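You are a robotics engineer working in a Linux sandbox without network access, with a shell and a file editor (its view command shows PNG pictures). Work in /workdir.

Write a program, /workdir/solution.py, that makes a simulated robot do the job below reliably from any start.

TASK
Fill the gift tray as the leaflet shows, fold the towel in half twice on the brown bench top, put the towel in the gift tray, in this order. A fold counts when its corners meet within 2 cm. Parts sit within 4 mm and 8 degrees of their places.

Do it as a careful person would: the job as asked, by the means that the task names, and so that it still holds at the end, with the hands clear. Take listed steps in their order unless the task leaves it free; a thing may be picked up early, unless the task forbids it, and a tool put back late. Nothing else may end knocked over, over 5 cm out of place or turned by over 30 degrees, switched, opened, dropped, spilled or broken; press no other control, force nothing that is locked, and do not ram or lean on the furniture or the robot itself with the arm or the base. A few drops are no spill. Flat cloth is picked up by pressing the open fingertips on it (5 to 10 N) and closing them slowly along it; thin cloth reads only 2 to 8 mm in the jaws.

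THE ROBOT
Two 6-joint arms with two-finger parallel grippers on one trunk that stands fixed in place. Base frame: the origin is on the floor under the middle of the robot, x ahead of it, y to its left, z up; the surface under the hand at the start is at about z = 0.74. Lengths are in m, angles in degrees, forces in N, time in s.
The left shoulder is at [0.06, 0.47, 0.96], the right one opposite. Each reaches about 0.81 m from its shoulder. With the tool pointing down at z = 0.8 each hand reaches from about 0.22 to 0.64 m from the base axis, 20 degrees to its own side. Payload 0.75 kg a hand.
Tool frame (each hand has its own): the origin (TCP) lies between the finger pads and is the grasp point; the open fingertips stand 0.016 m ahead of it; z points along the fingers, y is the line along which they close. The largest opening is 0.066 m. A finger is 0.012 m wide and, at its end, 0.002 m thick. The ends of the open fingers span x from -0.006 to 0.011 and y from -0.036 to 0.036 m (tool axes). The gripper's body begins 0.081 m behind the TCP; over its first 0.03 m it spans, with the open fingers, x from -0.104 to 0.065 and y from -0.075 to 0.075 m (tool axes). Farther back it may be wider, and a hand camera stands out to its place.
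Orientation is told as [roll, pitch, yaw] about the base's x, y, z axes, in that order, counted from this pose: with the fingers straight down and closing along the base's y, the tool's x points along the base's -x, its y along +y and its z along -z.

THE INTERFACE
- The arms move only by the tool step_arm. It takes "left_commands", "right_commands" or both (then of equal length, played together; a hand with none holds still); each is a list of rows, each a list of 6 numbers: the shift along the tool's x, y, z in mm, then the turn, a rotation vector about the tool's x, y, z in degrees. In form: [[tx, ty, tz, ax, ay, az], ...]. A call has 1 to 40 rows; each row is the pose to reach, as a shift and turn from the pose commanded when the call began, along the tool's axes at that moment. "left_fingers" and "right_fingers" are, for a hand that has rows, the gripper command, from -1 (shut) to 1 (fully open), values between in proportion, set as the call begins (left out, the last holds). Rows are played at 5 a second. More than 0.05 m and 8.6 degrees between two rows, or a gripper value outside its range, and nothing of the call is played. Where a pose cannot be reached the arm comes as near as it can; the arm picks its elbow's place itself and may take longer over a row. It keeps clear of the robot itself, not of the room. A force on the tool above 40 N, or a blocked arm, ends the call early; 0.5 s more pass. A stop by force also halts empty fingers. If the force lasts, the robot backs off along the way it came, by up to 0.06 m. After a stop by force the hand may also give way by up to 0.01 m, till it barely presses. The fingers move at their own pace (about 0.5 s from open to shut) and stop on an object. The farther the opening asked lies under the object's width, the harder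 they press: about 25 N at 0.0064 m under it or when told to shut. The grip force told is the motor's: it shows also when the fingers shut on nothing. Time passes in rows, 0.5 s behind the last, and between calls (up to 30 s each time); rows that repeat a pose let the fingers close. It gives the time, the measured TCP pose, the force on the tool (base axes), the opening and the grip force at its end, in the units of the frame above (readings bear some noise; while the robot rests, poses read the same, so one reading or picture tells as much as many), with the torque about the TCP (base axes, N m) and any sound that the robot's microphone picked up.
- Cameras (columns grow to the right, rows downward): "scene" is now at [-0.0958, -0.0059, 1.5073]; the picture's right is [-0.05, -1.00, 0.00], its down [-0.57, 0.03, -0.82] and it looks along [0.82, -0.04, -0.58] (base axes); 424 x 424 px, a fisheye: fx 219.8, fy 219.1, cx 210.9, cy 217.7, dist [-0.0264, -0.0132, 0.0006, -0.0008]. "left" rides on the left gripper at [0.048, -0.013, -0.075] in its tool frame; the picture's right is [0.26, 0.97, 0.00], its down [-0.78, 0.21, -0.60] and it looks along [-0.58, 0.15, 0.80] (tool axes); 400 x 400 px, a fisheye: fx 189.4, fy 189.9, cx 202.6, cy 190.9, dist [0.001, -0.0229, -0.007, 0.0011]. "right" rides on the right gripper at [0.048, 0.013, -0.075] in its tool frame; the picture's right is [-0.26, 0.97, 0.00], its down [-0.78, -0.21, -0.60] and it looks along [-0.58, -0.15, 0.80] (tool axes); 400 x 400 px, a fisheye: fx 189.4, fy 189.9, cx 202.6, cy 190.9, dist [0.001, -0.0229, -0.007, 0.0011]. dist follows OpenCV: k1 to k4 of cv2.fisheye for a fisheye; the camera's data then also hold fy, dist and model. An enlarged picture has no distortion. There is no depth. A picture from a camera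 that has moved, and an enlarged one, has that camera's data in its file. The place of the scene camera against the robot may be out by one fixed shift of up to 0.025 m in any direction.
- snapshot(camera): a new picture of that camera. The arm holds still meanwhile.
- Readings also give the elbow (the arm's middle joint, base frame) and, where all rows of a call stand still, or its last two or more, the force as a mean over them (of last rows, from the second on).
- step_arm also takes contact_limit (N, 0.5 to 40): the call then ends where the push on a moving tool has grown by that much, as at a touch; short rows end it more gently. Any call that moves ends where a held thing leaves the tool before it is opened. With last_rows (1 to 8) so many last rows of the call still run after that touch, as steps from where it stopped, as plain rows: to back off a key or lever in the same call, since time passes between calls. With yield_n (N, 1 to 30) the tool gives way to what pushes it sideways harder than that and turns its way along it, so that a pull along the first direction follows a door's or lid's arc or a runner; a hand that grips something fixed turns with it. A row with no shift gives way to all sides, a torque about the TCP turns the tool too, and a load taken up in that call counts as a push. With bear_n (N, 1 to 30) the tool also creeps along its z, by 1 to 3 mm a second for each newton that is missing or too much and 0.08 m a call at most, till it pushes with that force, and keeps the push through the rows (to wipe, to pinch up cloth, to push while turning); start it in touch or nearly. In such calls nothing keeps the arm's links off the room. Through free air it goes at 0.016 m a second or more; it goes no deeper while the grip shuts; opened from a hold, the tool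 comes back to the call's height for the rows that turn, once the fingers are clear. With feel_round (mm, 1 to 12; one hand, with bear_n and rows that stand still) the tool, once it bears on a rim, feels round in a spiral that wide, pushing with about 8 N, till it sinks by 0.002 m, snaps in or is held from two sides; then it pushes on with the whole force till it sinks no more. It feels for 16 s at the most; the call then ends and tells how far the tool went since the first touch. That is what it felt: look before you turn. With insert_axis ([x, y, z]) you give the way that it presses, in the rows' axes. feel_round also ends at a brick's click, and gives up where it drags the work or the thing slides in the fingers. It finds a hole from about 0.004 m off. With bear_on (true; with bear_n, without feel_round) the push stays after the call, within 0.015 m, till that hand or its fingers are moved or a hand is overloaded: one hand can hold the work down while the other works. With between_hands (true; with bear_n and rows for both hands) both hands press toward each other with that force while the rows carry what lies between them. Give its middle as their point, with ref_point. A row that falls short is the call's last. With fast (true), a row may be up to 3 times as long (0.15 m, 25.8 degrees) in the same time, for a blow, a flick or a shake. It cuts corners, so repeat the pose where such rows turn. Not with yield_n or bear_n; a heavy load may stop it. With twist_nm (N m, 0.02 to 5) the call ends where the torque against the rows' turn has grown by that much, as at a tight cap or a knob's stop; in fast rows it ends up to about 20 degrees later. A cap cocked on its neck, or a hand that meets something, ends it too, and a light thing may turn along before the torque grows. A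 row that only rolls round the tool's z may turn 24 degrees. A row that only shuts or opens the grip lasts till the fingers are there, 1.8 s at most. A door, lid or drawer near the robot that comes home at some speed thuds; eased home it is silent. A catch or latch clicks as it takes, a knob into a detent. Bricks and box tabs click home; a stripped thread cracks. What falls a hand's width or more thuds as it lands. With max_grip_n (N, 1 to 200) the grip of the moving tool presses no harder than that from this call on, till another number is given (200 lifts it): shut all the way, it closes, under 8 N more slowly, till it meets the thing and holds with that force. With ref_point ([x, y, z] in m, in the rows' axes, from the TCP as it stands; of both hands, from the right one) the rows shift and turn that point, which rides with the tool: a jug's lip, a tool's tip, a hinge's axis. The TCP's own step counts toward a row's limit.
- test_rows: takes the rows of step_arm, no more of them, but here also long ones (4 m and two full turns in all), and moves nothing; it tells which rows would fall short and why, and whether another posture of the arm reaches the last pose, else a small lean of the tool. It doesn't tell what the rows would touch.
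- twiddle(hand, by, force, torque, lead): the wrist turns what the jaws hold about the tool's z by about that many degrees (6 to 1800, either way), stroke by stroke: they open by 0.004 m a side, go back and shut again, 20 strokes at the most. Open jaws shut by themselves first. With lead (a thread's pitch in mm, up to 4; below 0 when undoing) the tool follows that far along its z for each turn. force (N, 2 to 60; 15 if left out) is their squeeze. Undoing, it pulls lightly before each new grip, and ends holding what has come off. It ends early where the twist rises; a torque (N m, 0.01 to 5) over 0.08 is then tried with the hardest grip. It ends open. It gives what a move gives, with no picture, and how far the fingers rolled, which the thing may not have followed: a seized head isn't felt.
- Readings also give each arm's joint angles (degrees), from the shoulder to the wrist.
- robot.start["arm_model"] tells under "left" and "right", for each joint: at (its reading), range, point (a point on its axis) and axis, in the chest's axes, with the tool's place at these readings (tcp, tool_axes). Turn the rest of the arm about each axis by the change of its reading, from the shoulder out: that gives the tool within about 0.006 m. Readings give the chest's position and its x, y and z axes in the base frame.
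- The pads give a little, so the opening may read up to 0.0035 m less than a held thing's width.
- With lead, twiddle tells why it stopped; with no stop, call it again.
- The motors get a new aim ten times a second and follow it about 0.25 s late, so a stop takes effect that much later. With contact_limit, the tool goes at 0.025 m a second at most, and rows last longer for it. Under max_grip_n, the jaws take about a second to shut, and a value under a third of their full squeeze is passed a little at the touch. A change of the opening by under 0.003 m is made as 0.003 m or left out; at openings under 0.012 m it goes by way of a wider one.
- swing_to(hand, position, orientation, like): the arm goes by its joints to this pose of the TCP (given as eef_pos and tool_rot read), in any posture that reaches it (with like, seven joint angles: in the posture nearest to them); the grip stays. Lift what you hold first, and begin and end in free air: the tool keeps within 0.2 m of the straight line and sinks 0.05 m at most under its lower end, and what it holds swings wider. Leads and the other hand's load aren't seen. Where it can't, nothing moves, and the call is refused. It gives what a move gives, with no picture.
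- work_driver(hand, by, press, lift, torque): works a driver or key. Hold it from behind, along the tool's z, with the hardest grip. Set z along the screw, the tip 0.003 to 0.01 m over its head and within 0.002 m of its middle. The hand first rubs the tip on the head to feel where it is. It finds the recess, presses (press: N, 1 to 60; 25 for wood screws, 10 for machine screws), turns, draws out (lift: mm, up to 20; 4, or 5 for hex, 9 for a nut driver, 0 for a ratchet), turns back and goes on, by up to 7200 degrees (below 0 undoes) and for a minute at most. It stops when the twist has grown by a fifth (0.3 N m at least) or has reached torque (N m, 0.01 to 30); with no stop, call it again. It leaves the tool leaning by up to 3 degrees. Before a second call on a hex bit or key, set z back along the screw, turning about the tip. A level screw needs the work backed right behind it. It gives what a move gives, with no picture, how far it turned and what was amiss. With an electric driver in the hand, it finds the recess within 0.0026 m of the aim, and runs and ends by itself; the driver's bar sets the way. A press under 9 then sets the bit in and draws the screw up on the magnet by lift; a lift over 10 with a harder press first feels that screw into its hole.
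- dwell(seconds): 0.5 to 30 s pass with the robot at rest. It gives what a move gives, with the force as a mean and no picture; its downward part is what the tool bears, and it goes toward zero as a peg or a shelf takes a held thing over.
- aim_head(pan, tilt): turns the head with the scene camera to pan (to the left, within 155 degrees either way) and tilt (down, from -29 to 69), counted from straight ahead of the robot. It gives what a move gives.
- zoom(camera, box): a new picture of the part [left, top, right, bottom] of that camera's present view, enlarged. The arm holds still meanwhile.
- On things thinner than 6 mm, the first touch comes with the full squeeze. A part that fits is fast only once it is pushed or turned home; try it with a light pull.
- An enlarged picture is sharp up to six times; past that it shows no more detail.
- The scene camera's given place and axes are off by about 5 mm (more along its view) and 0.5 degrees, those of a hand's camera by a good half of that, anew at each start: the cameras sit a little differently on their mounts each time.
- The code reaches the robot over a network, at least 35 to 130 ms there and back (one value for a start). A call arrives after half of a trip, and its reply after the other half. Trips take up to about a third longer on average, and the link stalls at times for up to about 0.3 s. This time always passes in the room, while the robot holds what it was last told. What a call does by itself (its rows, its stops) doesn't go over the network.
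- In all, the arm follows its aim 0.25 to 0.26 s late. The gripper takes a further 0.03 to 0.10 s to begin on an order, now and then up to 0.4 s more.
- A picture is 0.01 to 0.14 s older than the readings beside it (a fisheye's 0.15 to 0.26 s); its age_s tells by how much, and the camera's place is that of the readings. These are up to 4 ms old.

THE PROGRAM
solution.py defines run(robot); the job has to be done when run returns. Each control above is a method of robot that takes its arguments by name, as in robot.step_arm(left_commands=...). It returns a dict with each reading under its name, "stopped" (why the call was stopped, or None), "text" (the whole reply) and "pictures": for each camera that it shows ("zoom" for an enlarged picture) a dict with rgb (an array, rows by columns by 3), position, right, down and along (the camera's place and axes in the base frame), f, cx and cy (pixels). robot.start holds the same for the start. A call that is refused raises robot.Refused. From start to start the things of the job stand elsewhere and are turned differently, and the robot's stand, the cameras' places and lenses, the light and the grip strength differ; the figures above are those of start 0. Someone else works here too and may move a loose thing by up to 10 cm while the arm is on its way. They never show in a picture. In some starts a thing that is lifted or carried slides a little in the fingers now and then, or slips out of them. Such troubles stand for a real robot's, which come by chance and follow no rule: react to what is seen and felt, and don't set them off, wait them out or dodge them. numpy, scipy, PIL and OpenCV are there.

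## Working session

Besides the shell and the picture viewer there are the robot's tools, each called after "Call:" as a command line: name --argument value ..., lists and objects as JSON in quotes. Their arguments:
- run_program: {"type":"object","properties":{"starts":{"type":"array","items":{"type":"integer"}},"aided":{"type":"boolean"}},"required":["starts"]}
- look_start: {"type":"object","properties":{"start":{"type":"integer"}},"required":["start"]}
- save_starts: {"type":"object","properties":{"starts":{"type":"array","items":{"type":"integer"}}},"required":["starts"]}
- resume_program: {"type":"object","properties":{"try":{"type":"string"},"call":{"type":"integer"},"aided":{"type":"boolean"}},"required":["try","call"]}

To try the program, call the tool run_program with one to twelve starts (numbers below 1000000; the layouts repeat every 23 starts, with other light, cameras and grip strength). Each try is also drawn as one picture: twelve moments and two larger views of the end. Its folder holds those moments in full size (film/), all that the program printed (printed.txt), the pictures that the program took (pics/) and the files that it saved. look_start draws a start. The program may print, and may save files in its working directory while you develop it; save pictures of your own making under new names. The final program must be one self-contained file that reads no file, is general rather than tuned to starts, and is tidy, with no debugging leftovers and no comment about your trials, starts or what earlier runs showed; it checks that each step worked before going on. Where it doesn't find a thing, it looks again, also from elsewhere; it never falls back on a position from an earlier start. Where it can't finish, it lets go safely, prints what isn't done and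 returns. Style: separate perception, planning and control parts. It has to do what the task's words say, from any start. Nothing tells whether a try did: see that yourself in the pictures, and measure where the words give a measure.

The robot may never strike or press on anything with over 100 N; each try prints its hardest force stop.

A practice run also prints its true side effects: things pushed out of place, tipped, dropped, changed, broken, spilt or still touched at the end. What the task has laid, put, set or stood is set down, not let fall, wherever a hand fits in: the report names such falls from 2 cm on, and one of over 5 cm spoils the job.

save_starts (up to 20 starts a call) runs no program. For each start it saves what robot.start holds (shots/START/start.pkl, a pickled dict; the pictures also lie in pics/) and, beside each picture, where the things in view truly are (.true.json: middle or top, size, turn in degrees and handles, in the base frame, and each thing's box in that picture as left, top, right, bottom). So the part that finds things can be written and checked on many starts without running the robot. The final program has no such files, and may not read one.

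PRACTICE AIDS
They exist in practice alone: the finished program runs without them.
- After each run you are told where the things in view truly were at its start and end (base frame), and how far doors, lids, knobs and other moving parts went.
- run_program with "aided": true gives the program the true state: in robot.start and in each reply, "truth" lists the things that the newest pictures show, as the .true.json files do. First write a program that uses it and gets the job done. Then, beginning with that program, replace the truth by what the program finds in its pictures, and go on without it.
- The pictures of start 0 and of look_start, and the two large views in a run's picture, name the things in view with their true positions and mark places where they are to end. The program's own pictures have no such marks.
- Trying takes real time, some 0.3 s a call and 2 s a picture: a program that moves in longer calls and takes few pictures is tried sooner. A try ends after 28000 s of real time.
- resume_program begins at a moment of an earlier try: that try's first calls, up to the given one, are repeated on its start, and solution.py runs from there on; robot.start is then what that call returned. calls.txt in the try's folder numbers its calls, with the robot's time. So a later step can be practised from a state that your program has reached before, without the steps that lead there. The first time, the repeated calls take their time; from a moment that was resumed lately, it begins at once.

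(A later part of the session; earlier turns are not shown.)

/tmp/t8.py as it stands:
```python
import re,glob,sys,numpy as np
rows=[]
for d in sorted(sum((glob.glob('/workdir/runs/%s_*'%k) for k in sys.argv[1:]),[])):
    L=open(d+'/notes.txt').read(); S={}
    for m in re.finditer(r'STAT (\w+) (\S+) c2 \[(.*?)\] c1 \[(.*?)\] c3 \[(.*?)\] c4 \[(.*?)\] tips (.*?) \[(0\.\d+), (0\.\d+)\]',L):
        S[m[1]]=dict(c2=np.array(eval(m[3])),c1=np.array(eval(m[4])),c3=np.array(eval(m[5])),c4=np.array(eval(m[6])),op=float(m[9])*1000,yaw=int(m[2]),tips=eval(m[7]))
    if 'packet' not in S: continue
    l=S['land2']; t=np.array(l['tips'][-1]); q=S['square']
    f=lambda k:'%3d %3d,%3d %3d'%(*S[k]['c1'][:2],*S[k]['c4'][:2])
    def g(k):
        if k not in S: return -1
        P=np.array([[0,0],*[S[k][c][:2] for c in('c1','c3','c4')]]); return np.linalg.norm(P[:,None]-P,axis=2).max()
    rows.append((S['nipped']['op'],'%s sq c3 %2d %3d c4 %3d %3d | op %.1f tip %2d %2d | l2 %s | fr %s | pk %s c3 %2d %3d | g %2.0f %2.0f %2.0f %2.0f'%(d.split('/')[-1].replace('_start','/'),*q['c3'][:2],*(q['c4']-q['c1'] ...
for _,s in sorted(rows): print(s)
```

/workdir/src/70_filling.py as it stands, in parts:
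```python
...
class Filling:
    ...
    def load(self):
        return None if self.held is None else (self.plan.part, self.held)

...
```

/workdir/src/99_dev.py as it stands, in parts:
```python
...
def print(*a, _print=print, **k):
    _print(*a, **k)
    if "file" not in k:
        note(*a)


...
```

Call:
run_program --starts '[138,139,140,141,142,143,144,145,146,147,148,149]' --aided true

```text
start 138: the program ran to its end; ended at 866 s after 446 calls; force stops 1, the hardest at 40 N; side effects: none; picture: runs/101_start138/film.png
truly, at the start (base frame, m): gift tray middle [0.549, -0.398, 0.76], turned 172.0 degrees; hair mask jar middle [0.303, -0.225, 0.765], turned 142.0 degrees; shampoo bar box middle [0.496, 0.063, 0.775], turned -3.0 degrees; hair oil bottle middle [0.472, -0.166, 0.785], turned 153.0 degrees; hair tie box middle [0.487, -0.058, 0.78], turned -56.0 degrees; hair mist bottle middle [0.552, -0.066, 0.789], turned -114.0 degrees; conditioner bottle middle [0.604, 0.025, 0.799], turned -84.0 degrees; towel middle [0.405, 0.246, 0.758], its own corners [[0.282, 0.316, 0.754], [0.404, 0.266, 0.743], [0.572, 0.178, 0.743], [0.341, 0.087, 0.743]], 37% lying open; brown bench top top [0.605, 0.02, 0.74], turned -90.0 degrees; gift tray top [0.517, -0.393, 0.744], turned 172.0 degrees
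truly, at the end (base frame, m): gift tray middle [0.551, -0.397, 0.76], turned 172.0 degrees; hair mask jar middle [0.655, -0.288, 0.769], turned -76.0 degrees; shampoo bar box middle [0.648, -0.344, 0.779], turned 172.0 degrees; hair oil bottle middle [0.639, -0.391, 0.789], turned 115.0 degrees; hair tie box middle [0.635, -0.439, 0.784], turned -8.0 degrees; hair mist bottle middle [0.629, -0.483, 0.793], turned -151.0 degrees; conditioner bottle middle [0.622, -0.535, 0.803], turned -118.0 degrees; towel middle [0.528, -0.409, 0.756], its own corners [[0.585, -0.524, 0.776], [0.576, -0.522, 0.747], [0.582, -0.528, 0.747], [0.586, -0.526, 0.752]], 27% lying open; brown bench top top [0.605, 0.02, 0.74], turned -90.0 degrees; gift tray top [0.518, -0.393, 0.744], turned 172.0 degrees; sun fluid box middle [0.535, -0.82, 0.789], turned -75.0 degrees; wide lock lid middle [0.45, -0.895, 0.757], turned -99.0 degrees
Setback: the arm stopped in row 2 (right hand): the force on the tool passed its limit at 40 N (the readings are from after the stop); the commanded pose is now the measured one.
The gift tray is filled, with the folded towel in it.

start 139: the program ran to its end; ended at 1098 s after 507 calls; force stops 0; side effects: none; picture: runs/101_start139/film.png
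truly, at the start (base frame, m): gift tray middle [0.532, -0.267, 0.76], turned -95.0 degrees; hair mask jar middle [0.364, 0.114, 0.765], turned 147.0 degrees; shampoo bar box middle [0.431, 0.013, 0.775], turned 162.0 degrees; hair oil bottle middle [0.644, 0.155, 0.785], turned 2.0 degrees; hair tie box middle [0.48, 0.089, 0.78], turned -3.0 degrees; hair mist bottle middle [0.636, -0.016, 0.789], turned -88.0 degrees; conditioner bottle middle [0.606, 0.064, 0.799], turned 85.0 degrees; towel middle [0.485, 0.382, 0.758], its own corners [[0.395, 0.468, 0.775], [0.488, 0.401, 0.743], [0.653, 0.297, 0.743], [0.413, 0.232, 0.743]], 36% lying open; brown bench top top [0.655, 0.12, 0.74], turned -90.0 degrees; gift tray top [0.529, -0.3, 0.744], turned -95.0 degrees
truly, at the end (base frame, m): gift tray middle [0.531, -0.275, 0.76], turned -93.0 degrees; hair mask jar middle [0.414, -0.18, 0.769], turned 23.0 degrees; shampoo bar box middle [0.471, -0.183, 0.779], turned -93.0 degrees; hair oil bottle middle [0.519, -0.186, 0.789], turned -62.0 degrees; hair tie box middle [0.565, -0.189, 0.784], turned -94.0 degrees; hair mist bottle middle [0.611, -0.191, 0.793], turned 180.0 degrees; conditioner bottle middle [0.663, -0.193, 0.803], turned 65.0 degrees; towel middle [0.555, -0.305, 0.756], its own corners [[0.664, -0.233, 0.775], [0.658, -0.248, 0.747], [0.666, -0.23, 0.747], [0.665, -0.23, 0.752]], 27% lying open; brown bench top top [0.655, 0.12, 0.74], turned -90.0 degrees; gift tray top [0.529, -0.308, 0.744], turned -93.0 degrees; wide lock lid middle [0.5, -0.795, 0.757], turned -99.0 degrees; sun fluid box middle [0.585, -0.72, 0.789], turned -75.0 degrees
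Setback: the hair mist bottle is not where it was.
The gift tray is filled, with the folded towel in it.

start 140: the program ran to its end; ended at 792 s after 395 calls; force stops 0; side effects: none; picture: runs/101_start140/film.png
truly, at the start (base frame, m): gift tray middle [0.449, -0.286, 0.76], turned 91.0 degrees; hair mask jar middle [0.4, -0.053, 0.765], turned 105.0 degrees; shampoo bar box middle [0.33, -0.08, 0.775], turned -94.0 degrees; hair oil bottle middle [0.508, -0.047, 0.785], turned -54.0 degrees; hair tie box middle [0.509, 0.024, 0.78], turned 73.0 degrees; hair mist bottle middle [0.579, -0.033, 0.789], turned -60.0 degrees; conditioner bottle middle [0.283, 0.023, 0.799], turned -172.0 degrees; towel middle [0.404, 0.303, 0.757], its own corners [[0.321, 0.422, 0.743], [0.415, 0.323, 0.743], [0.549, 0.191, 0.743], [0.3, 0.17, 0.743]], 36% lying open; brown bench top top [0.605, 0.02, 0.74], turned -90.0 degrees; gift tray top [0.449, -0.253, 0.744], turned 91.0 degrees
truly, at the end (base frame, m): gift tray middle [0.447, -0.286, 0.76], turned 90.0 degrees; hair mask jar middle [0.57, -0.373, 0.769], turned 106.0 degrees; shampoo bar box middle [0.513, -0.373, 0.779], turned -89.0 degrees; hair oil bottle middle [0.466, -0.374, 0.789], turned -99.0 degrees; hair tie box middle [0.418, -0.375, 0.784], turned 89.0 degrees; hair mist bottle middle [0.372, -0.374, 0.793], turned -134.0 degrees; conditioner bottle middle [0.32, -0.375, 0.803], turned 143.0 degrees; towel middle [0.462, -0.242, 0.756], its own corners [[0.569, -0.171, 0.777], [0.563, -0.177, 0.752], [0.572, -0.168, 0.749], [0.57, -0.167, 0.756]], 27% lying open; brown bench top top [0.605, 0.02, 0.74], turned -90.0 degrees; gift tray top [0.447, -0.253, 0.744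], turned 90.0 degrees; sun fluid box middle [0.535, -0.82, 0.789], turned -75.0 degrees; wide lock lid middle [0.45, -0.895, 0.757], turned -99.0 degrees
Setback: the hair mask jar is not where it was.
Setback: the jaws missed the hair mask jar.
The gift tray is filled, with the folded towel in it.

start 141: the program ran to its end; ended at 837 s after 408 calls; force stops 0; side effects: none; picture: runs/101_start141/film.png
truly, at the start (base frame, m): gift tray middle [0.514, -0.301, 0.76], turned 5.0 degrees; hair mask jar middle [0.325, -0.06, 0.765], turned 24.0 degrees; shampoo bar box middle [0.459, 0.03, 0.775], turned 87.0 degrees; hair oil bottle middle [0.49, -0.069, 0.785], turned 140.0 degrees; hair tie box middle [0.415, -0.057, 0.78], turned -67.0 degrees; hair mist bottle middle [0.596, -0.05, 0.789], turned -71.0 degrees; conditioner bottle middle [0.604, 0.024, 0.799], turned 5.0 degrees; towel middle [0.454, 0.331, 0.757], its own corners [[0.343, 0.429, 0.743], [0.462, 0.356, 0.743], [0.618, 0.244, 0.743], [0.375, 0.184, 0.743]], 37% lying open; brown bench top top [0.655, 0.07, 0.74], turned -90.0 degrees; gift tray top [0.547, -0.298, 0.744], turned 5.0 degrees
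truly, at the end (base frame, m): gift tray middle [0.513, -0.301, 0.76], turned 4.0 degrees; hair mask jar middle [0.435, -0.429, 0.769], turned 29.0 degrees; shampoo bar box middle [0.43, -0.372, 0.779], turned -176.0 degrees; hair oil bottle middle [0.427, -0.324, 0.789], turned 175.0 degrees; hair tie box middle [0.423, -0.279, 0.784], turned -176.0 degrees; hair mist bottle middle [0.421, -0.232, 0.793], turned -22.0 degrees; conditioner bottle middle [0.417, -0.18, 0.803], turned -64.0 degrees; towel middle [0.555, -0.302, 0.755], its own corners [[0.63, -0.41, 0.765], [0.631, -0.399, 0.747], [0.639, -0.399, 0.75], [0.64, -0.406, 0.76]], 28% lying open; brown bench top top [0.655, 0.07, 0.74], turned -90.0 degrees; gift tray top [0.546, -0.298, 0.744], turned 4.0 degrees; wide lock lid middle [0.5, -0.845, 0.757], turned -99.0 degrees; sun fluid box middle [0.585, -0.77, 0.789], turned -75.0 degrees
The gift tray is filled, with the folded towel in it.

start 142: the program ran to its end; ended at 844 s after 432 calls; force stops 0; side effects: none; picture: runs/101_start142/film.png
truly, at the start (base frame, m): gift tray middle [0.478, -0.363, 0.76], turned -142.0 degrees; hair mask jar middle [0.312, -0.037, 0.765], turned 173.0 degrees; shampoo bar box middle [0.582, -0.044, 0.775], turned -75.0 degrees; hair oil bottle middle [0.498, 0.0, 0.785], turned -76.0 degrees; hair tie box middle [0.437, 0.035, 0.78], turned 178.0 degrees; hair mist bottle middle [0.56, -0.122, 0.789], turned -100.0 degrees; conditioner bottle middle [0.487, -0.079, 0.799], turned -165.0 degrees; towel middle [0.41, 0.303, 0.757], its own corners [[0.314, 0.411, 0.743], [0.417, 0.326, 0.743], [0.562, 0.206, 0.743], [0.317, 0.168, 0.743]], 37% lying open; brown bench top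 top [0.605, 0.02, 0.74], turned -90.0 degrees; gift tray top [0.452, -0.384, 0.744], turned -142.0 degrees
truly, at the end (base frame, m): gift tray middle [0.476, -0.363, 0.76], turned -142.0 degrees; hair mask jar middle [0.47, -0.212, 0.769], turned 122.0 degrees; shampoo bar box middle [0.505, -0.256, 0.779], turned -142.0 degrees; hair oil bottle middle [0.535, -0.294, 0.789], turned -173.0 degrees; hair tie box middle [0.564, -0.332, 0.784], turned -143.0 degrees; hair mist bottle middle [0.593, -0.367, 0.793], turned 177.0 degrees; conditioner bottle middle [0.625, -0.408, 0.803], turned 113.0 degrees; towel middle [0.473, -0.395, 0.756], its own corners [[0.587, -0.432, 0.793], [0.588, -0.436, 0.749], [0.6, -0.436, 0.747], [0.596, -0.43, 0.759]], 28% lying open; brown bench top top [0.605, 0.02, 0.74], turned -90.0 degrees; gift tray top [0.451, -0.384, 0.744], turned -142.0 degrees; sun fluid box middle [0.535, -0.82, 0.789], turned -75.0 degrees; wide lock lid middle [0.45, -0.895, 0.757], turned -99.0 degrees
The gift tray is filled, with the folded towel in it.

start 143: the program ran to its end; ended at 894 s after 434 calls; force stops 0; side effects: none; picture: runs/101_start143/film.png
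truly, at the start (base frame, m): gift tray middle [0.513, -0.359, 0.76], turned -97.0 degrees; hair mask jar middle [0.302, -0.076, 0.765], turned 32.0 degrees; shampoo bar box middle [0.616, -0.07, 0.775], turned 171.0 degrees; hair oil bottle middle [0.308, 0.063, 0.785], turned -99.0 degrees; hair tie box middle [0.566, -0.183, 0.78], turned 177.0 degrees; hair mist bottle middle [0.558, -0.02, 0.789], turned -61.0 degrees; conditioner bottle middle [0.439, -0.046, 0.799], turned -15.0 degrees; towel middle [0.461, 0.293, 0.759], its own corners [[0.336, 0.363, 0.743], [0.461, 0.311, 0.743], [0.623, 0.232, 0.743], [0.39, 0.14, 0.743]], 35% lying open; brown bench top top [0.605, 0.02, 0.74], turned -90.0 degrees; gift tray top [0.509, -0.392, 0.744], turned -97.0 degrees
truly, at the end (base frame, m): gift tray middle [0.511, -0.361, 0.76], turned -97.0 degrees; hair mask jar middle [0.401, -0.257, 0.769], turned 25.0 degrees; shampoo bar box middle [0.457, -0.266, 0.779], turned 83.0 degrees; hair oil bottle middle [0.506, -0.271, 0.789], turned -166.0 degrees; hair tie box middle [0.553, -0.278, 0.784], turned -97.0 degrees; hair mist bottle middle [0.596, -0.283, 0.793], turned -69.0 degrees; conditioner bottle middle [0.649, -0.289, 0.803], turned -52.0 degrees; towel middle [0.534, -0.384, 0.756], its own corners [[0.65, -0.331, 0.776], [0.651, -0.335, 0.748], [0.654, -0.327, 0.747], [0.653, -0.326, 0.758]], 27% lying open; brown bench top top [0.605, 0.02, 0.74], turned -90.0 degrees; gift tray top [0.507, -0.394, 0.744], turned -97.0 degrees; sun fluid box middle [0.535, -0.82, 0.789], turned -75.0 degrees; wide lock lid middle [0.45, -0.895, 0.757], turned -99.0 degrees
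The gift tray is filled, with the folded towel in it.

start 144: the program ran to its end; ended at 747 s after 374 calls; force stops 0; side effects: none; picture: runs/101_start144/film.png
truly, at the start (base frame, m): gift tray middle [0.453, -0.351, 0.76], turned 79.0 degrees; hair mask jar middle [0.401, 0.001, 0.765], turned 70.0 degrees; shampoo bar box middle [0.292, -0.13, 0.775], turned -47.0 degrees; hair oil bottle middle [0.462, -0.153, 0.785], turned -167.0 degrees; hair tie box middle [0.515, -0.036, 0.78], turned -120.0 degrees; hair mist bottle middle [0.6, -0.008, 0.789], turned -84.0 degrees; conditioner bottle middle [0.616, -0.088, 0.799], turned 164.0 degrees; towel middle [0.375, 0.266, 0.759], its own corners [[0.261, 0.33, 0.767], [0.369, 0.286, 0.743], [0.527, 0.227, 0.743], [0.339, 0.105, 0.743]], 34% lying open; brown bench top top [0.605, 0.02, 0.74], turned -90.0 degrees; gift tray top [0.46, -0.319, 0.744], turned 79.0 degrees
truly, at the end (base frame, m): gift tray middle [0.454, -0.351, 0.76], turned 79.0 degrees; hair mask jar middle [0.557, -0.462, 0.769], turned 28.0 degrees; shampoo bar box middle [0.5, -0.451, 0.779], turned -102.0 degrees; hair oil bottle middle [0.453, -0.441, 0.789], turned 136.0 degrees; hair tie box middle [0.408, -0.432, 0.784], turned -101.0 degrees; hair mist bottle middle [0.364, -0.422, 0.793], turned 175.0 degrees; conditioner bottle middle [0.311, -0.412, 0.803], turned 62.0 degrees; towel middle [0.481, -0.314, 0.756], its own corners [[0.6, -0.268, 0.77], [0.6, -0.269, 0.747], [0.598, -0.26, 0.747], [0.6, -0.26, 0.764]], 27% lying open; brown bench top top [0.605, 0.02, 0.74], turned -90.0 degrees; gift tray top [0.46, -0.319, 0.744], turned 79.0 degrees; sun fluid box middle [0.535, -0.82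, 0.789], turned -75.0 degrees; wide lock lid middle [0.45, -0.895, 0.757], turned -99.0 degrees
The gift tray is filled, with the folded towel in it.

start 145: the program ran to its end; ended at 873 s after 397 calls; force stops 0; side effects: none; picture: runs/101_start145/film.png
truly, at the start (base frame, m): gift tray middle [0.491, -0.361, 0.76], turned 92.0 degrees; hair mask jar middle [0.285, -0.173, 0.765], turned 172.0 degrees; shampoo bar box middle [0.525, -0.011, 0.775], turned -5.0 degrees; hair oil bottle middle [0.431, 0.008, 0.785], turned -104.0 degrees; hair tie box middle [0.51, -0.147, 0.78], turned -41.0 degrees; hair mist bottle middle [0.614, -0.089, 0.789], turned -109.0 degrees; conditioner bottle middle [0.623, -0.163, 0.799], turned 27.0 degrees; towel middle [0.433, 0.261, 0.757], its own corners [[0.295, 0.322, 0.743], [0.431, 0.282, 0.743], [0.604, 0.21, 0.743], [0.375, 0.106, 0.743]], 36% lying open; brown bench top top [0.605, 0.02, 0.74], turned -90.0 degrees; gift tray top [0.49, -0.328, 0.744], turned 92.0 degrees; gift set leaflet middle [0.799, -0.271, 0.873], turned -82.0 degrees
truly, at the end (base frame, m): gift tray middle [0.49, -0.36, 0.76], turned 92.0 degrees; hair mask jar middle [0.615, -0.444, 0.769], turned -157.0 degrees; shampoo bar box middle [0.559, -0.445, 0.779], turned -88.0 degrees; hair oil bottle middle [0.51, -0.447, 0.789], turned -148.0 degrees; hair tie box middle [0.464, -0.448, 0.784], turned -89.0 degrees; hair mist bottle middle [0.419, -0.45, 0.793], turned 179.0 degrees; conditioner bottle middle [0.365, -0.451, 0.803], turned -60.0 degrees; towel middle [0.479, -0.337, 0.76], its own corners [[0.615, -0.298, 0.769], [0.429, -0.358, 0.747], [0.612, -0.271, 0.747], [0.614, -0.261,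 0.756]], 30% lying open; brown bench top top [0.605, 0.02, 0.74], turned -90.0 degrees; gift tray top [0.489, -0.327, 0.744], turned 92.0 degrees; sun fluid box middle [0.535, -0.82, 0.789], turned -75.0 degrees; wide lock lid middle [0.45, -0.895, 0.757], turned -99.0 degrees
The gift tray is filled, with the folded towel in it.

start 146: the program ran to its end; ended at 706 s after 373 calls; force stops 0; side effects: none; picture: runs/101_start146/film.png
truly, at the start (base frame, m): gift tray middle [0.475, -0.491, 0.76], turned -64.0 degrees; hair mask jar middle [0.444, -0.115, 0.765], turned -96.0 degrees; shampoo bar box middle [0.404, -0.274, 0.775], turned 165.0 degrees; hair oil bottle middle [0.275, -0.068, 0.785], turned 37.0 degrees; hair tie box middle [0.333, -0.139, 0.78], turned 71.0 degrees; hair mist bottle middle [0.523, -0.187, 0.789], turned -119.0 degrees; conditioner bottle middle [0.594, -0.158, 0.799], turned -87.0 degrees; towel middle [0.477, 0.162, 0.757], its own corners [[0.38, 0.271, 0.743], [0.486, 0.183, 0.743], [0.594, 0.053, 0.743], [0.385, 0.018, 0.743]], 37% lying open; brown bench top top [0.605, -0.08, 0.74], turned -90.0 degrees; gift tray top [0.489, -0.52, 0.744], turned -64.0 degrees
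truly, at the end (base frame, m): gift tray middle [0.474, -0.49, 0.76], turned -64.0 degrees; hair mask jar middle [0.326, -0.463, 0.769], turned -160.0 degrees; shampoo bar box middle [0.377, -0.439, 0.779], turned 115.0 degrees; hair oil bottle middle [0.419, -0.419, 0.789], turned 2.0 degrees; hair tie box middle [0.462, -0.398, 0.784], turned -66.0 degrees; hair mist bottle middle [0.503, -0.379, 0.793], turned -124.0 degrees; conditioner bottle middle [0.551, -0.356, 0.803], turned -107.0 degrees; towel middle [0.486, -0.538, 0.756], its own corners [[0.413, -0.638, 0.776], [0.415, -0.646, 0.747], [0.41, -0.649, 0.751], [0.417, -0.649, 0.76]], 27% lying open; brown bench top top [0.605, -0.08, 0.74], turned -90.0 degrees; gift tray top [0.489, -0.52, 0.744], turned -64.0 degrees
The gift tray is filled, with the folded towel in it.

start 147: the program ran to its end; ended at 762 s after 393 calls; force stops 0; side effects: none; picture: runs/101_start147/film.png
truly, at the start (base frame, m): gift tray middle [0.453, -0.403, 0.76], turned -96.0 degrees; hair mask jar middle [0.475, -0.151, 0.765], turned -27.0 degrees; shampoo bar box middle [0.639, -0.148, 0.775], turned -19.0 degrees; hair oil bottle middle [0.375, -0.085, 0.785], turned -126.0 degrees; hair tie box middle [0.277, -0.152, 0.78], turned -11.0 degrees; hair mist bottle middle [0.529, -0.218, 0.789], turned -63.0 degrees; conditioner bottle middle [0.615, -0.063, 0.799], turned 174.0 degrees; towel middle [0.361, 0.162, 0.758], its own corners [[0.245, 0.245, 0.743], [0.364, 0.182, 0.743], [0.526, 0.08, 0.743], [0.287, 0.011, 0.743]], 36% lying open; brown bench top top [0.605, -0.08, 0.74], turned -90.0 degrees; gift tray top [0.449, -0.436, 0.744], turned -96.0 degrees
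truly, at the end (base frame, m): gift tray middle [0.451, -0.403, 0.76], turned -95.0 degrees; hair mask jar middle [0.338, -0.303, 0.769], turned -63.0 degrees; shampoo bar box middle [0.394, -0.309, 0.779], turned -95.0 degrees; hair oil bottle middle [0.441, -0.313, 0.789], turned -177.0 degrees; hair tie box middle [0.49, -0.318, 0.784], turned 84.0 degrees; hair mist bottle middle [0.534, -0.322, 0.793], turned -84.0 degrees; conditioner bottle middle [0.587, -0.327, 0.803], turned -163.0 degrees; towel middle [0.435, -0.443, 0.756], its own corners [[0.322, -0.497, 0.772], [0.322, -0.5, 0.747], [0.32, -0.509, 0.749], [0.32, -0.509, 0.762]], 27% lying open; brown bench top top [0.605, -0.08, 0.74], turned -90.0 degrees; gift tray top [0.448, -0.436, 0.744], turned -95.0 degrees
The gift tray is filled, with the folded towel in it.

start 148: the program ran to its end; ended at 1052 s after 503 calls; force stops 3, the hardest at 40 N; side effects: none; picture: runs/101_start148/film.png
truly, at the start (base frame, m): gift tray middle [0.477, -0.346, 0.76], turned -5.0 degrees; hair mask jar middle [0.304, -0.05, 0.765], turned -170.0 degrees; shampoo bar box middle [0.471, 0.057, 0.775], turned 73.0 degrees; hair oil bottle middle [0.421, -0.09, 0.785], turned -14.0 degrees; hair tie box middle [0.526, -0.119, 0.78], turned -69.0 degrees; hair mist bottle middle [0.498, -0.022, 0.789], turned -75.0 degrees; conditioner bottle middle [0.603, -0.1, 0.799], turned 2.0 degrees; towel middle [0.377, 0.276, 0.758], its own corners [[0.275, 0.381, 0.743], [0.384, 0.295, 0.743], [0.523, 0.168, 0.743], [0.274, 0.146, 0.743]], 37% lying open; brown bench top top [0.605, 0.02, 0.74], turned -90.0 degrees; gift tray top [0.51, -0.348, 0.744], turned -5.0 degrees
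truly, at the end (base frame, m): gift tray middle [0.477, -0.346, 0.76], turned -5.0 degrees; hair mask jar middle [0.378, -0.46, 0.769], turned 171.0 degrees; shampoo bar box middle [0.383, -0.405, 0.779], turned -5.0 degrees; hair oil bottle middle [0.387, -0.357, 0.789], turned 12.0 degrees; hair tie box middle [0.392, -0.31, 0.784], turned -6.0 degrees; hair mist bottle middle [0.395, -0.265, 0.793], turned -50.0 degrees; conditioner bottle middle [0.399, -0.213, 0.803], turned 43.0 degrees; towel middle [0.521, -0.362, 0.756], its own corners [[0.575, -0.474, 0.784], [0.575, -0.471, 0.747], [0.584, -0.477, 0.749], [0.585, -0.477, 0.759]], 27% lying open; brown bench top top [0.605, 0.02, 0.74], turned -90.0 degrees; gift tray top [0.509, -0.349, 0.744], turned -5.0 degrees; sun fluid box middle [0.535, -0.82, 0.789], turned -75.0 degrees; wide lock lid middle [0.45, -0.895, 0.757], turned -99.0 degrees
Setback: the arm stopped in row 2 (right hand): the force on the tool passed its limit at 40 N (the readings are from after the stop); the commanded pose is now the measured one.
Setback: the arm stopped in row 2 (right hand): the force on the tool passed its limit at 40 N (the readings are from after the stop); the commanded pose is now the measured one.
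Setback: the arm stopped in row 2 (right hand): the force on the tool passed its limit at 40 N (the readings are from after the stop); the commanded pose is now the measured one.
The gift tray is filled, with the folded towel in it.

start 149: the program ran to its end; ended at 1029 s after 501 calls; force stops 0; side effects: none; picture: runs/101_start149/film.png
truly, at the start (base frame, m): gift tray middle [0.489, -0.276, 0.76], turned -159.0 degrees; hair mask jar middle [0.309, -0.003, 0.765], turned -157.0 degrees; shampoo bar box middle [0.361, 0.098, 0.775], turned 6.0 degrees; hair oil bottle middle [0.692, 0.11, 0.785], turned -28.0 degrees; hair tie box middle [0.559, 0.016, 0.78], turned 94.0 degrees; hair mist bottle middle [0.582, 0.088, 0.789], turned -115.0 degrees; conditioner bottle middle [0.481, -0.038, 0.799], turned 172.0 degrees; towel middle [0.417, 0.367, 0.758], its own corners [[0.304, 0.456, 0.743], [0.422, 0.387, 0.743], [0.578, 0.286, 0.743], [0.34, 0.218, 0.743]], 37% lying open; brown bench top top [0.605, 0.12, 0.74], turned -90.0 degrees; gift tray top [0.458, -0.288, 0.744], turned -159.0 degrees
truly, at the end (base frame, m): gift tray middle [0.487, -0.277, 0.76], turned -159.0 degrees; hair mask jar middle [0.527, -0.132, 0.769], turned 146.0 degrees; shampoo bar box middle [0.546, -0.184, 0.779], turned 21.0 degrees; hair oil bottle middle [0.562, -0.229, 0.789], turned -61.0 degrees; hair tie box middle [0.579, -0.273, 0.784], turned 20.0 degrees; hair mist bottle middle [0.596, -0.315, 0.793], turned 152.0 degrees; conditioner bottle middle [0.613, -0.364, 0.803], turned 134.0 degrees; towel middle [0.48, -0.298, 0.757], its own corners [[0.57, -0.383, 0.793], [0.573, -0.377, 0.747], [0.58, -0.377, 0.747], [0.58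, -0.378, 0.756]], 27% lying open; brown bench top top [0.605, 0.12, 0.74], turned -90.0 degrees; gift tray top [0.456, -0.289, 0.744], turned -159.0 degrees; sun fluid box middle [0.535, -0.72, 0.789], turned -75.0 degrees; wide lock lid middle [0.45, -0.795, 0.757], turned -99.0 degrees; tall security case middle [0.555, -0.81, 0.783], turned -78.0 degrees
Setback: the conditioner bottle is not in the hand as it was.
The gift tray is filled, with the folded towel in it.
```

```bash
cd /workdir; ls -d runs/101_* >> /tmp/full.txt; python3 /tmp/t8.py 101; grep -h SEARCH runs/101_*/notes.txt; python3 /tmp/t9.py | head -8; grep "STAT" runs/101_start145/notes.txt | tail -7 | cut -c1-180; for s in 138 148; do grep -B7 -A1 "Setback" runs/101_start$s/notes.txt | cut -c1-170; done
```

```text
101/141 sq c3 -2  -7 c4  -2 -13 | op 4.3 tip 17 23 | l2  23  16,  7  11 | fr   5   2,-11  -9 | pk -10   7,-10  -9 c3 -1  -7 | g 19 17 19 14
101/149 sq c3  0  -7 c4  -4  -9 | op 4.4 tip 13 25 | l2  16  26, 11  28 | fr   0   1, -1 -27 | pk  -6  -1, -3 -27 c3  0  -8 | g 28 27 27 12
101/144 sq c3  1  -9 c4   3 -18 | op 4.9 tip 16 19 | l2  19  17,  9  23 | fr   8   2,  3  -5 | pk   1   2,  3  -7 c3  2 -10 | g 13 12 21  9
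101/143 sq c3  3  -9 c4  -4 -16 | op 6.0 tip 21 17 | l2  18  12,  9  22 | fr  14   1,  3  -7 | pk   5   2,  2  -8 c3  3 -11 | g 15 13 21  9
101/139 sq c3  0  -8 c4   5 -16 | op 6.1 tip 21 15 | l2  27  12, 13  11 | fr  14  -4,  7 -12 | pk   8  -4,  7 -11 c3  2 -10 | g 15 13 27 19
101/140 sq c3  2  -9 c4   2 -16 | op 6.5 tip 16 16 | l2  22  16, -4  15 | fr  13   1, -2  -9 | pk   3  -1, -1  -9 c3  1 -10 | g 18 10 24 13
101/146 sq c3 -3  -4 c4   0 -14 | op 6.5 tip 12 18 | l2  20  14,  3  15 | fr   3  -2, -2 -17 | pk  -4   1, -2 -16 c3 -4  -5 | g 17 17 18 12
101/147 sq c3  0  -6 c4  -1 -10 | op 6.8 tip 17 19 | l2  19  17, 10  19 | fr   6   7, -2  -6 | pk  -4   9, -1  -6 c3  1  -8 | g 16 18 19 12
101/142 sq c3  0  -4 c4  -3  -9 | op 6.9 tip 16 14 | l2  21  19, 12  16 | fr  12   3,  1 -14 | pk   5   1,  3 -15 c3 -2  -6 | g 20 16 22 13
101/138 sq c3 -1  -8 c4  -3 -13 | op 7.0 tip 21 19 | l2  17   8, -3  16 | fr   7  -5,  0 -14 | pk   3  -4,  1 -15 c3  0 -11 | g 14 15 23 10
101/148 sq c3  2 -10 c4  -5 -15 | op 7.1 tip 16 15 | l2  22  14, 10  15 | fr  13   5, -1 -10 | pk   1   7, -1  -9 c3  0 -10 | g 21 17 26 11
101/145 sq c3  1  -6 c4   1  -9 | op 7.7 tip 18 14 | l2  23  12, 12  11 | fr   7  -2,  0 -20 | pk  -1  -3,  3 -20 c3 -2  -8 | g 20 20 204 209
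[54 110s] SEARCH hair mask jar [  2.6 -20.9   0.    0.    0.    0. ]
[48 102s] SEARCH hair mist bottle [-361.3  332.8    0.     0.     0.    -0. ]
[45 98s] SEARCH hair mask jar [-127.4  278.4    0.     0.     0.    -0. ]
[52 112s] SEARCH hair mask jar [ 1.3 -9.2  0.   0.   0.  -0. ]
[59 125s] SEARCH hair mist bottle [1.6 0.3 0.  0.  0.  0. ]
[51 107s] SEARCH shampoo bar box [  -1.1   -1.7    0.     0.     0.  -132.8]
[52 112s] SEARCH hair oil bottle [-2.8  0.7  0.   0.   0.   0. ]
[55 116s] SEARCH hair tie box [  1.1  -2.5   0.    0.    0.  -34.6]
[49 103s] SEARCH shampoo bar box [  0.7  -1.7   0.    0.    0.  -24.7]
[52 110s] SEARCH hair mask jar [-2.1  0.2  0.   0.   0.  -0. ]
[52 110s] SEARCH hair tie box [ 4.2  2.8  0.   0.   0.  25.1]
[51 111s] SEARCH hair mask jar [2.  3.2 0.  0.  0.  0. ]
59
100_start119 [-21   0 -11  13 -11   7 -15  -2] [10.3, 10.1, 8.4, 8.3] 12 80 216
099_start126 [-34   6  -8   9 -10   4 -30   0] [10.0, 9.7, 8.6, 8.5] 18 30 13
101_start139 [-29 -16 -16   9  -3  -3 -12 -14] [10.3, 9.9, 8.0, 8.0] 13 46 20
101_start142 [-18  -8 -16   9 -20   1 -11 -16] [8.4, 8.4, 8.1, 8.1] 17 37 14
101_start144 [-20 -12 -12   9  -3  -1 -12  -5] [11.0, 10.7, 9.3, 9.3] 12 34 9
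095_start72 [-17 -16 -13   7 -11  -2 -13 -26] [9.0, 9.0, 8.8, 8.8] 16 40 22
100_start117 [-19  -8  -2   7   2  -7  -6  -2] [10.4, 10.4, 9.8, 9.8] 16 22 10
[338 671s] STAT packet 71 c2 [538, -80, 3] c1 [-1, -3, 28] c3 [-2, -8, 8] c4 [3, -20, 19] tips [] [0.0328, 0.0121] gaps [18, 8, 3, 13, 5, 20]
[355 704s] STAT scooped 71 c2 [532, -47, 10] c1 [-7, -5, 53] c3 [10, 4, 16] c4 [8, -7, 33] tips [[22, -1, 14]] [0.0328, 0.0082] gaps [14, 11, 9, 12, 19, 10]
[357 708s] STAT lifted 71 c2 [535, -18, 131] c1 [-7, -7, 177] c3 [10, 5, 139] c4 [6, -9, 156] tips [[22, 0, 137]] [0.0328, 0.0082] gaps [14, 11, 10, 15, 21, 11]
[362 727s] STAT carried -178 c2 [402, -407, 108] c1 [145, -11, 305] c3 [124, -18, 272] c4 [138, -23, 285] tips [] [0.0328, 0.0071] gaps [13, 126, 145, 15, 22, 140]
[365 737s] STAT land3 -178 c2 [427, -359, 7] c1 [-135, -52, 65] c3 [-142, -47, 24] c4 [-134, -57, 40] tips [[-130, -52, 15]] [0.0328, 0.007] gaps [5, 149, 144, 12, 8, 145]
[369 743s] STAT in -178 c2 [428, -359, 7] c1 [-185, -48, 37] c3 [-184, -71, 7] c4 [-187, -82, 15] tips [[-139, -62, 102]] [0.0328, 0.0332] gaps [34, 198, 191, 11, 23, 204]
[397 873s] STAT end -178 c2 [429, -358, 7] c1 [-188, -54, 29] c3 [-186, -81, 7] c4 [-188, -91, 16] tips [] [0.0328, 0.0122] gaps [37, 203, 195, 10, 27, 209]
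[341 638s] cost 0.1982 0.1874 [ -2.1   4.7   0.    0.    0.  -26.1]
[345 650s]    towel [[295, 32, 3], [524, -81, 3], [532, -85, 5], [306, 24, 18]]
[345 650s] corner stack right [285.9  32.8] [293.8  34. ]
[346 652s]   sink 0.046 [ 1.2  0.2 -0.6  0.1 -3.4 -0.9]
[347 654s]   sink 0.028 [ 0.3 -0.4 -1.3 -0.4 -4.2 -2.6]
[348 656s]   sink 0.01 [-0.9  0.6 -1.1  2.7  2.   4.1]
[349 658s]   pressed right -1.0578 [-0.9 -0.4 -1.1] tilt 13.6165 reach 18.6791
[350 659s] Setback: the arm stopped in row 2 (right hand): the force on the tool passed its limit at 40 N (the readings are from after the stop); the commanded pose is no
[355 672s]    towel [[288, 31, 3], [517, -80, 3], [524, -85, 5], [299, 23, 17]]
[312 589s] cost 0.7355 0.2407 [ -1.5   0.1  -0.    0.    0.  -24.3]
[315 600s]    towel [[277, 93, 3], [489, -52, 3], [496, -55, 13], [289, 80, 7]]
[315 600s] corner stack right [269.3  89.9] [275.7  87.3]
[316 603s]   sink 0.046 [ 1.8  0.4  0.4  2.3 -5.5  1.4]
[317 605s]   sink 0.028 [-0.1 -0.5 -0.9 -1.1  1.6  3.6]
[318 607s]   sink 0.01 [ 0.1  1.5  0.6  2.7 -1.4 -1.9]
[319 609s]   pressed right 0.1802 [0.  1.2 0.2] tilt 33.5599 reach 16.014
[320 610s] Setback: the arm stopped in row 2 (right hand): the force on the tool passed its limit at 40 N (the readings are from after the stop); the commanded pose is no
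[325 624s]    towel [[269, 96, 3], [477, -53, 3], [485, -56, 13], [280, 84, 8]]
--
[356 707s] cost 0.7479 0.2407 [  0.8  -1.1   0.    0.    0.  -26.7]
[359 719s]    towel [[277, 92, 3], [492, -52, 3], [500, -55, 13], [288, 80, 8]]
[359 719s] corner stack right [269.4  86.9] [276.   86.5]
[360 721s]   sink 0.046 [ 0.7  3.7 10.2 14.7 -4.8 -5.4]
[361 723s]   sink 0.028 [-0.4 -0.4  1.8 -3.  -3.9 -2.2]
[362 725s]   sink 0.01 [-0.7  2.9  6.2  7.1  1.5 -0.4]
[363 727s]   pressed right 0.8615 [0.3 3.2 0.4] tilt 33.5599 reach 15.8804
[364 728s] Setback: the arm stopped in row 2 (right hand): the force on the tool passed its limit at 40 N (the readings are from after the stop); the commanded pose is no
[369 742s]    towel [[274, 94, 3], [482, -52, 3], [490, -56, 13], [284, 83, 8]]
--
[385 783s] cost 0.8966 0.2407 [  0.1  -0.1   0.    0.    0.  -31.5]
[388 795s]    towel [[277, 94, 3], [490, -50, 3], [498, -54, 13], [287, 82, 8]]
[388 795s] corner stack right [268.4  87.8] [275.9  88.4]
[389 797s]   sink 0.046 [ 0.7  3.5  9.9 16.7 -5.4  8.9]
[390 799s]   sink 0.028 [-0.1  2.5  4.9 11.  -7.   3.1]
[391 801s]   sink 0.01 [-0.7  1.7  5.2  6.4 -2.   0.7]
[392 803s]   pressed right 0.555 [0.2 2.4 0.5] tilt 33.5599 reach 15.8561
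[393 804s] Setback: the arm stopped in row 2 (right hand): the force on the tool passed its limit at 40 N (the readings are from after the stop); the commanded pose is no
[398 818s]    towel [[271, 96, 3], [479, -51, 3], [488, -55, 13], [281, 84, 8]]
```

```bash
cd /workdir && grep -c "passed its limit" runs/09[3-9]*/notes.txt runs/10*/notes.txt | grep -v ":0"; cat > /tmp/c1.py <<'E'
import pickle,sys,numpy as np
np.set_printoptions(precision=1,suppress=True,linewidth=200)
run,a,b=sys.argv[1],int(sys.argv[2]),int(sys.argv[3])
L=pickle.load(open(f'/workdir/runs/{run}/log.pkl','rb'))
for i in range(a,b+1):
    n,kw,r=L[i]
    rows=np.array(kw.get('right_commands',[[0]*6]))
    print(i,n,{k:(np.round(v,2).tolist()) for k,v in kw.items() if 'commands' not in k},len(rows),rows[0],rows[-1],'|',np.array(r['right_eef_pos'])*1000,r['right_tool_rot'],r['right_force'],r['right_width'])
E
python3 /tmp/c1.py 101_start138 348 351; python3 /tmp/c1.py 101_start148 318 320;  grep -n "pressed right\|pinched right" runs/101_start148/notes.txt runs/101_start138/notes.txt | cut -c1-150; sed -n '/^\[5[0-9] /,/^\[8[0-9] /p' runs/101_start140/notes.txt | grep -v sink | cut -c1-170| head -40
```

```text
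runs/099_start115/notes.txt:1
runs/101_start138/notes.txt:1
runs/101_start148/notes.txt:3
348 step_arm {} 7 [-0.  -0.7  1.7  0.2 -0.2  0. ] [ 2.4 -0.6 15.6  0.2 -0.4  0.1] | [301.4  40.3 771. ] [-8.9, -11.1, 113.7] [-4.3, -7.3, 4.9] 0.062
349 step_arm {'bear_n': 6.5, 'insert_axis': [0.21, 0.11, 0.97], 'right_fingers': 0.88} 7 [0. 0. 0. 0. 0. 0.] [0. 0. 0. 0. 0. 0.] | [302.1  41.  761. ] [-9.1, -11.3, 113.6] [-7.1, -13.9, 14.6] 0.0625
350 step_arm {'bear_n': 5.5, 'insert_axis': [0.21, 0.12, 0.97], 'right_fingers': 0.3} 7 [ 0.2 -2.3  0.6  0.1  0.  -0. ] [ 0.9 -9.3  2.4  0.2  0.  -0. ] | [302.6  41.7 760.5] [-9.1, -11.7, 113.7] [0.2, -0.7, 0.2] 0.0514
351 step_arm {} 17 [ -9.6 -10.6 -22.5   1.5  -1.5   0.1] [ -41.   -36.3 -195.2    2.3   -1.2    1. ] | [305.4  41.7 949.6] [-10.2, -11.9, 113.0] [2.7, 2.9, -6.3] 0.0516
318 step_arm {} 7 [ 0.9  0.5  1.8 -0.1 -0.1  0. ] [ 5.3 -0.7 13.7  0.6 -0.5 -0. ] | [293.   84.1 775.5] [-9.5, -33.5, 107.5] [-2.7, -7.5, 5.6] 0.0614
319 step_arm {'bear_n': 6.5, 'insert_axis': [0.54, 0.11, 0.83], 'right_fingers': 0.88} 7 [0. 0. 0. 0. 0. 0.] [0. 0. 0. 0. 0. 0.] | [293.8  85.4 765.1] [-9.7, -33.8, 107.6] [-5.0, -12.6, 14.7] 0.0617
320 step_arm {'bear_n': 5.5, 'insert_axis': [0.55, 0.12, 0.83], 'right_fingers': 0.3} 7 [ 0.3 -2.3  0.5  0.  -0.  -0. ] [ 1.4 -9.2  1.8  0.2 -0.  -0.1] | [294.6  87.1 765.4] [-10.0, -34.1, 108.0] [3.6, 5.5, 0.8] 0.0521
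runs/101_start148/notes.txt:242:[274 488s]   pressed right -0.0852 [ 0.2  0.2 -0. ] tilt 24.3099 reach 18.1628
runs/101_start148/notes.txt:243:[275 491s]   pinched right 0.0025
runs/101_start148/notes.txt:278:[319 609s]   pressed right 0.1802 [0.  1.2 0.2] tilt 33.5599 reach 16.014
runs/101_start148/notes.txt:313:[363 727s]   pressed right 0.8615 [0.3 3.2 0.4] tilt 33.5599 reach 15.8804
runs/101_start148/notes.txt:336:[392 803s]   pressed right 0.555 [0.2 2.4 0.5] tilt 33.5599 reach 15.8561
runs/101_start148/notes.txt:359:[421 880s]   pressed right 1.9349 [1.6 2.5 0.6] tilt 36.5012 reach 14.4875
runs/101_start148/notes.txt:360:[425 892s]   pinched right 0.0077
runs/101_start148/notes.txt:393:[469 981s]   pressed right -0.9332 [ 0.1 -1.   0.8] tilt 29.7922 reach 16.2847
runs/101_start148/notes.txt:394:[474 992s]   pinched right 0.0121
runs/101_start138/notes.txt:265:[305 540s]   pressed right -0.0585 [ 0.7  0.7 -1.7] tilt 18.4224 reach 17.3759
runs/101_start138/notes.txt:266:[306 542s]   pinched right 0.0032
runs/101_start138/notes.txt:301:[349 658s]   pressed right -1.0578 [-0.9 -0.4 -1.1] tilt 13.6165 reach 18.6791
runs/101_start138/notes.txt:312:[364 692s]   pressed right -0.2512 [-0.1 -0.3 -1. ] tilt 11.0761 reach 18.4785
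runs/101_start138/notes.txt:313:[368 705s]   pinched right 0.0074
runs/101_start138/notes.txt:346:[412 792s]   pressed right -1.5192 [ 1.5 -1.1 -0.6] tilt 31.5826 reach 16.5273
runs/101_start138/notes.txt:347:[417 803s]   pinched right 0.0106
[52 115s] find tray (650, 663, array([-0.1, -1.9,  0.3,  1.9, -0.1,  0.3]))
[55 115s] found shampoo bar box 146 149 [329.6 -81.3]
[55 115s] found hair mask jar 118 127 [400. -54.]
[55 115s] found hair tie box 141 142 [509.7  22.7]
[55 115s] found hair oil bottle 132 134 [508.  -48.3]
[55 115s] found hair mist bottle 103 134 [580. -35.]
[55 115s] found conditioner bottle 156 161 [282.4  22.4]
[56 115s] PLAN shampoo bar box right True 0.1953 0.0
[60 127s] follow shampoo bar box 112 121 [ 1.2  0.5  0.7 -0.7  3.8 13.7]
[60 127s]    truth-est shampoo bar box [-1.   0.8 -0.7] 0.6 tilt 0
[65 136s] width 0.0241 0.025
[68 140s] held shampoo bar box [(56, 88), (67, 90), (89, 92), (89, 92), (88, 92), (76, 92)] 0.123 0.9674 [  0.1   0.2   0.5  -3.1 -13.6   1.7   5.4  -0. ]
[68 140s]    truth-est shampoo bar box [-1.1  0.6 -0.6] 0.1 tilt 1
[71 146s] held shampoo bar box [(84, 93), (85, 93), (85, 93), (85, 93)] 0.035 0.914 [-0.   0.  -0.   0.  -0.7 -1.  -0.6 -0. ]
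[71 146s]    truth-est shampoo bar box [0.5 3.  2. ] -0.2 tilt 1
[71 146s] tray 318 334 [-0.4 -1.2  0.2  1.9  0.3  2.2]
[75 151s] held shampoo bar box [(82, 93), (82, 93), (83, 93), (42, 98)] 0.002 0.8925 [-0.1 -0.1 -0.   0.  -0.6 -2.4 -9.7 -0. ]
[75 151s]    truth-est shampoo bar box [1.3 3.5 2.4] 0.6 tilt 1
[75 151s] tray 286 299 [-0.1  0.1  0.   1.7 -1.4 -0.6]
[77 154s]    true in seat shampoo bar box [-1.1  0.9 33. ] 0.0 tilt 1
[78 156s]   feel 0.019 [ 0.5  0.8 18.5  3.9 -1.7  2.2] 2.8 4.7
[79 157s]   feel 0.013 [-0.2  0.4 12.2  2.8  0.3  3.3] 3.8 4.7
[80 158s]   feel 0.004 [-0.5  0.4  1.7  3.9  0.6  5. ] 3.6 4.7
```

```bash
cd /workdir && grep -h -B1 SEARCH runs/101_*/notes.txt | grep found; grep -B9 -A1 "Setback" runs/101_start140/notes.txt | cut -c1-170 | tail -25;  grep -B4 -A12 "Setback" runs/101_start149/notes.txt | cut -c1-170
```

```text
[53 103s] found hair mask jar 23 55 [ 303.2 -243.7]
[47 99s] found hair mist bottle 57 132 [277.2 318.7]
[44 95s] found hair mask jar 29 63 [272.6 224.4]
[51 106s] found hair mask jar 63 66 [323.9 -67.3]
[58 120s] found hair mist bottle 115 134 [ 564.1 -122.5]
[50 102s] found shampoo bar box 61 72 [619.4 -71.3]
[51 105s] found hair oil bottle 132 140 [ 460.2 -153.4]
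[54 108s] found hair tie box 135 142 [ 508.7 -148.7]
[48 96s] found shampoo bar box 139 149 [ 405.1 -277.4]
[51 102s] found hair mask jar 105 111 [ 474.8 -151.7]
[51 102s] found hair tie box 120 142 [ 528.9 -117.9]
[50 106s] found hair mask jar 82 128 [310.5  -1.9]
[45 98s]    truth-est tray [0.3 1.4 0. ] 0.6 tilt 0
[45 98s]    truth-est shampoo bar box [0.4 1.3 0. ] 1.4 tilt 0
[45 98s]    truth-est hair tie box [-0.7  1.3  0. ] -0.8 tilt 0
[45 98s]    truth-est hair oil bottle [-0.1  1.4 -0.5]  tilt 0
[45 98s]    truth-est hair mist bottle [-1.  2.  0.]  tilt 0
[45 98s]    truth-est conditioner bottle [0.7 0.6 0. ]  tilt 0
[45 98s]    truth-est hair mask jar [ 127.4 -277.4    0. ]  tilt 0
[46 98s] PLAN hair mask jar left False 2.4193 0.0
[49 106s] follow hair mask jar 2 124 [-0.5  2.8 -0.4 -0.3 -0.   0. ]
[49 106s] Setback: the hair mask jar is not where it was.
[52 115s] find tray (650, 663, array([-0.1, -1.9,  0.3,  1.9, -0.1,  0.3]))
--
[85 164s]    true in seat shampoo bar box [0.9 0.9 0. ] 0.0 tilt 0
[86 164s] PLAN hair mask jar right True 0.413 10.0
[89 171s] follow hair mask jar 126 126 [ 1.1 -0.4  1.9  1.1  1.   0. ]
[89 171s]    truth-est hair mask jar [-1.1  1.4 -1.9]  tilt 0
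[90 173s]   sink 0.025 [ 0.2  0.7  0.5  1.7 -1.2  1.3]
[91 175s]   sink 0.016 [-0.4 -0.2 -1.4  2.6 -0.6 -3.7]
[92 177s]   sink 0.006 [ 0.9 -0.4  0.3  0.4  0.  -3.1]
[93 178s]   sink 0.0 [-0.6 -2.2 -2.  -9.1  3.6  1.9]
[94 180s] width 0.0 0.05
[95 182s] Setback: the jaws missed the hair mask jar.
[98 193s] find tray (535, 543, array([ 0.3,  0.4,  1. ,  2. , -0.2, -1.5]))
[284 523s]   sink 0.016 [ 0.5  0.2 -0.7 -0.8  0.7  0.9]
[285 525s]   sink 0.006 [ 0.4  0.3 -1.8 -0.7  0.9  1.9]
[286 526s]   sink 0.0 [ 0.2  0.  -2.  -0.5  1.   0.8]
[287 528s] width 0.0382 0.04
[290 532s] Setback: the conditioner bottle is not in the hand as it was.
[293 535s] held conditioner bottle [(126, 131), (126, 131), (125, 131), (125, 131), (122, 131), (106, 132)] 0.071 0.9618 [ 2.1 -0.8  0.6  4.5 -1.4 -0.   8.9 -0. ]
[293 535s]    truth-est conditioner bottle [-3.2  2.  -1.1]  tilt 0
[295 544s] find tray (274, 274, array([ 2. ,  2. , -0.5,  2.3, -0.7, -4.9]))
[301 550s] held conditioner bottle [(77, 131), (79, 131), (79, 131), (60, 137)] 0.138 0.9538 [ 0.3  0.1 -0.  -1.   0.1  0.   1.4 66.8]
[301 550s]    truth-est conditioner bottle [0.  4.8 0.5]  tilt 2
[301 550s] tray 159 167 [-1.1 -1.5  0.3 -0.1 -0.3  1. ]
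[302 553s]   sink 0.0542 [ 1.3  0.7 -1.5  2.6  0.4 -7.7]
[303 555s]   sink 0.0412 [ 2.2  0.4 -0.5  1.1  0.4 -5. ]
[305 556s] held conditioner bottle [(123, 130), (123, 130), (123, 130), (94, 131)] 0.002 0.9462 [  0.2  -0.   -0.1  -0.1  -0.    0.  -10.2  -0. ]
[305 556s]    truth-est conditioner bottle [-0.3  4.2  0.4]  tilt 0
[305 556s] tray 137 144 [ 0.3 -0.1  0.4 -0.4 -0.2 -0.5]
[306 558s]   sink 0.0342 [ 0.1 -0.4 -2.  -2.1  3.9  4.6]
```

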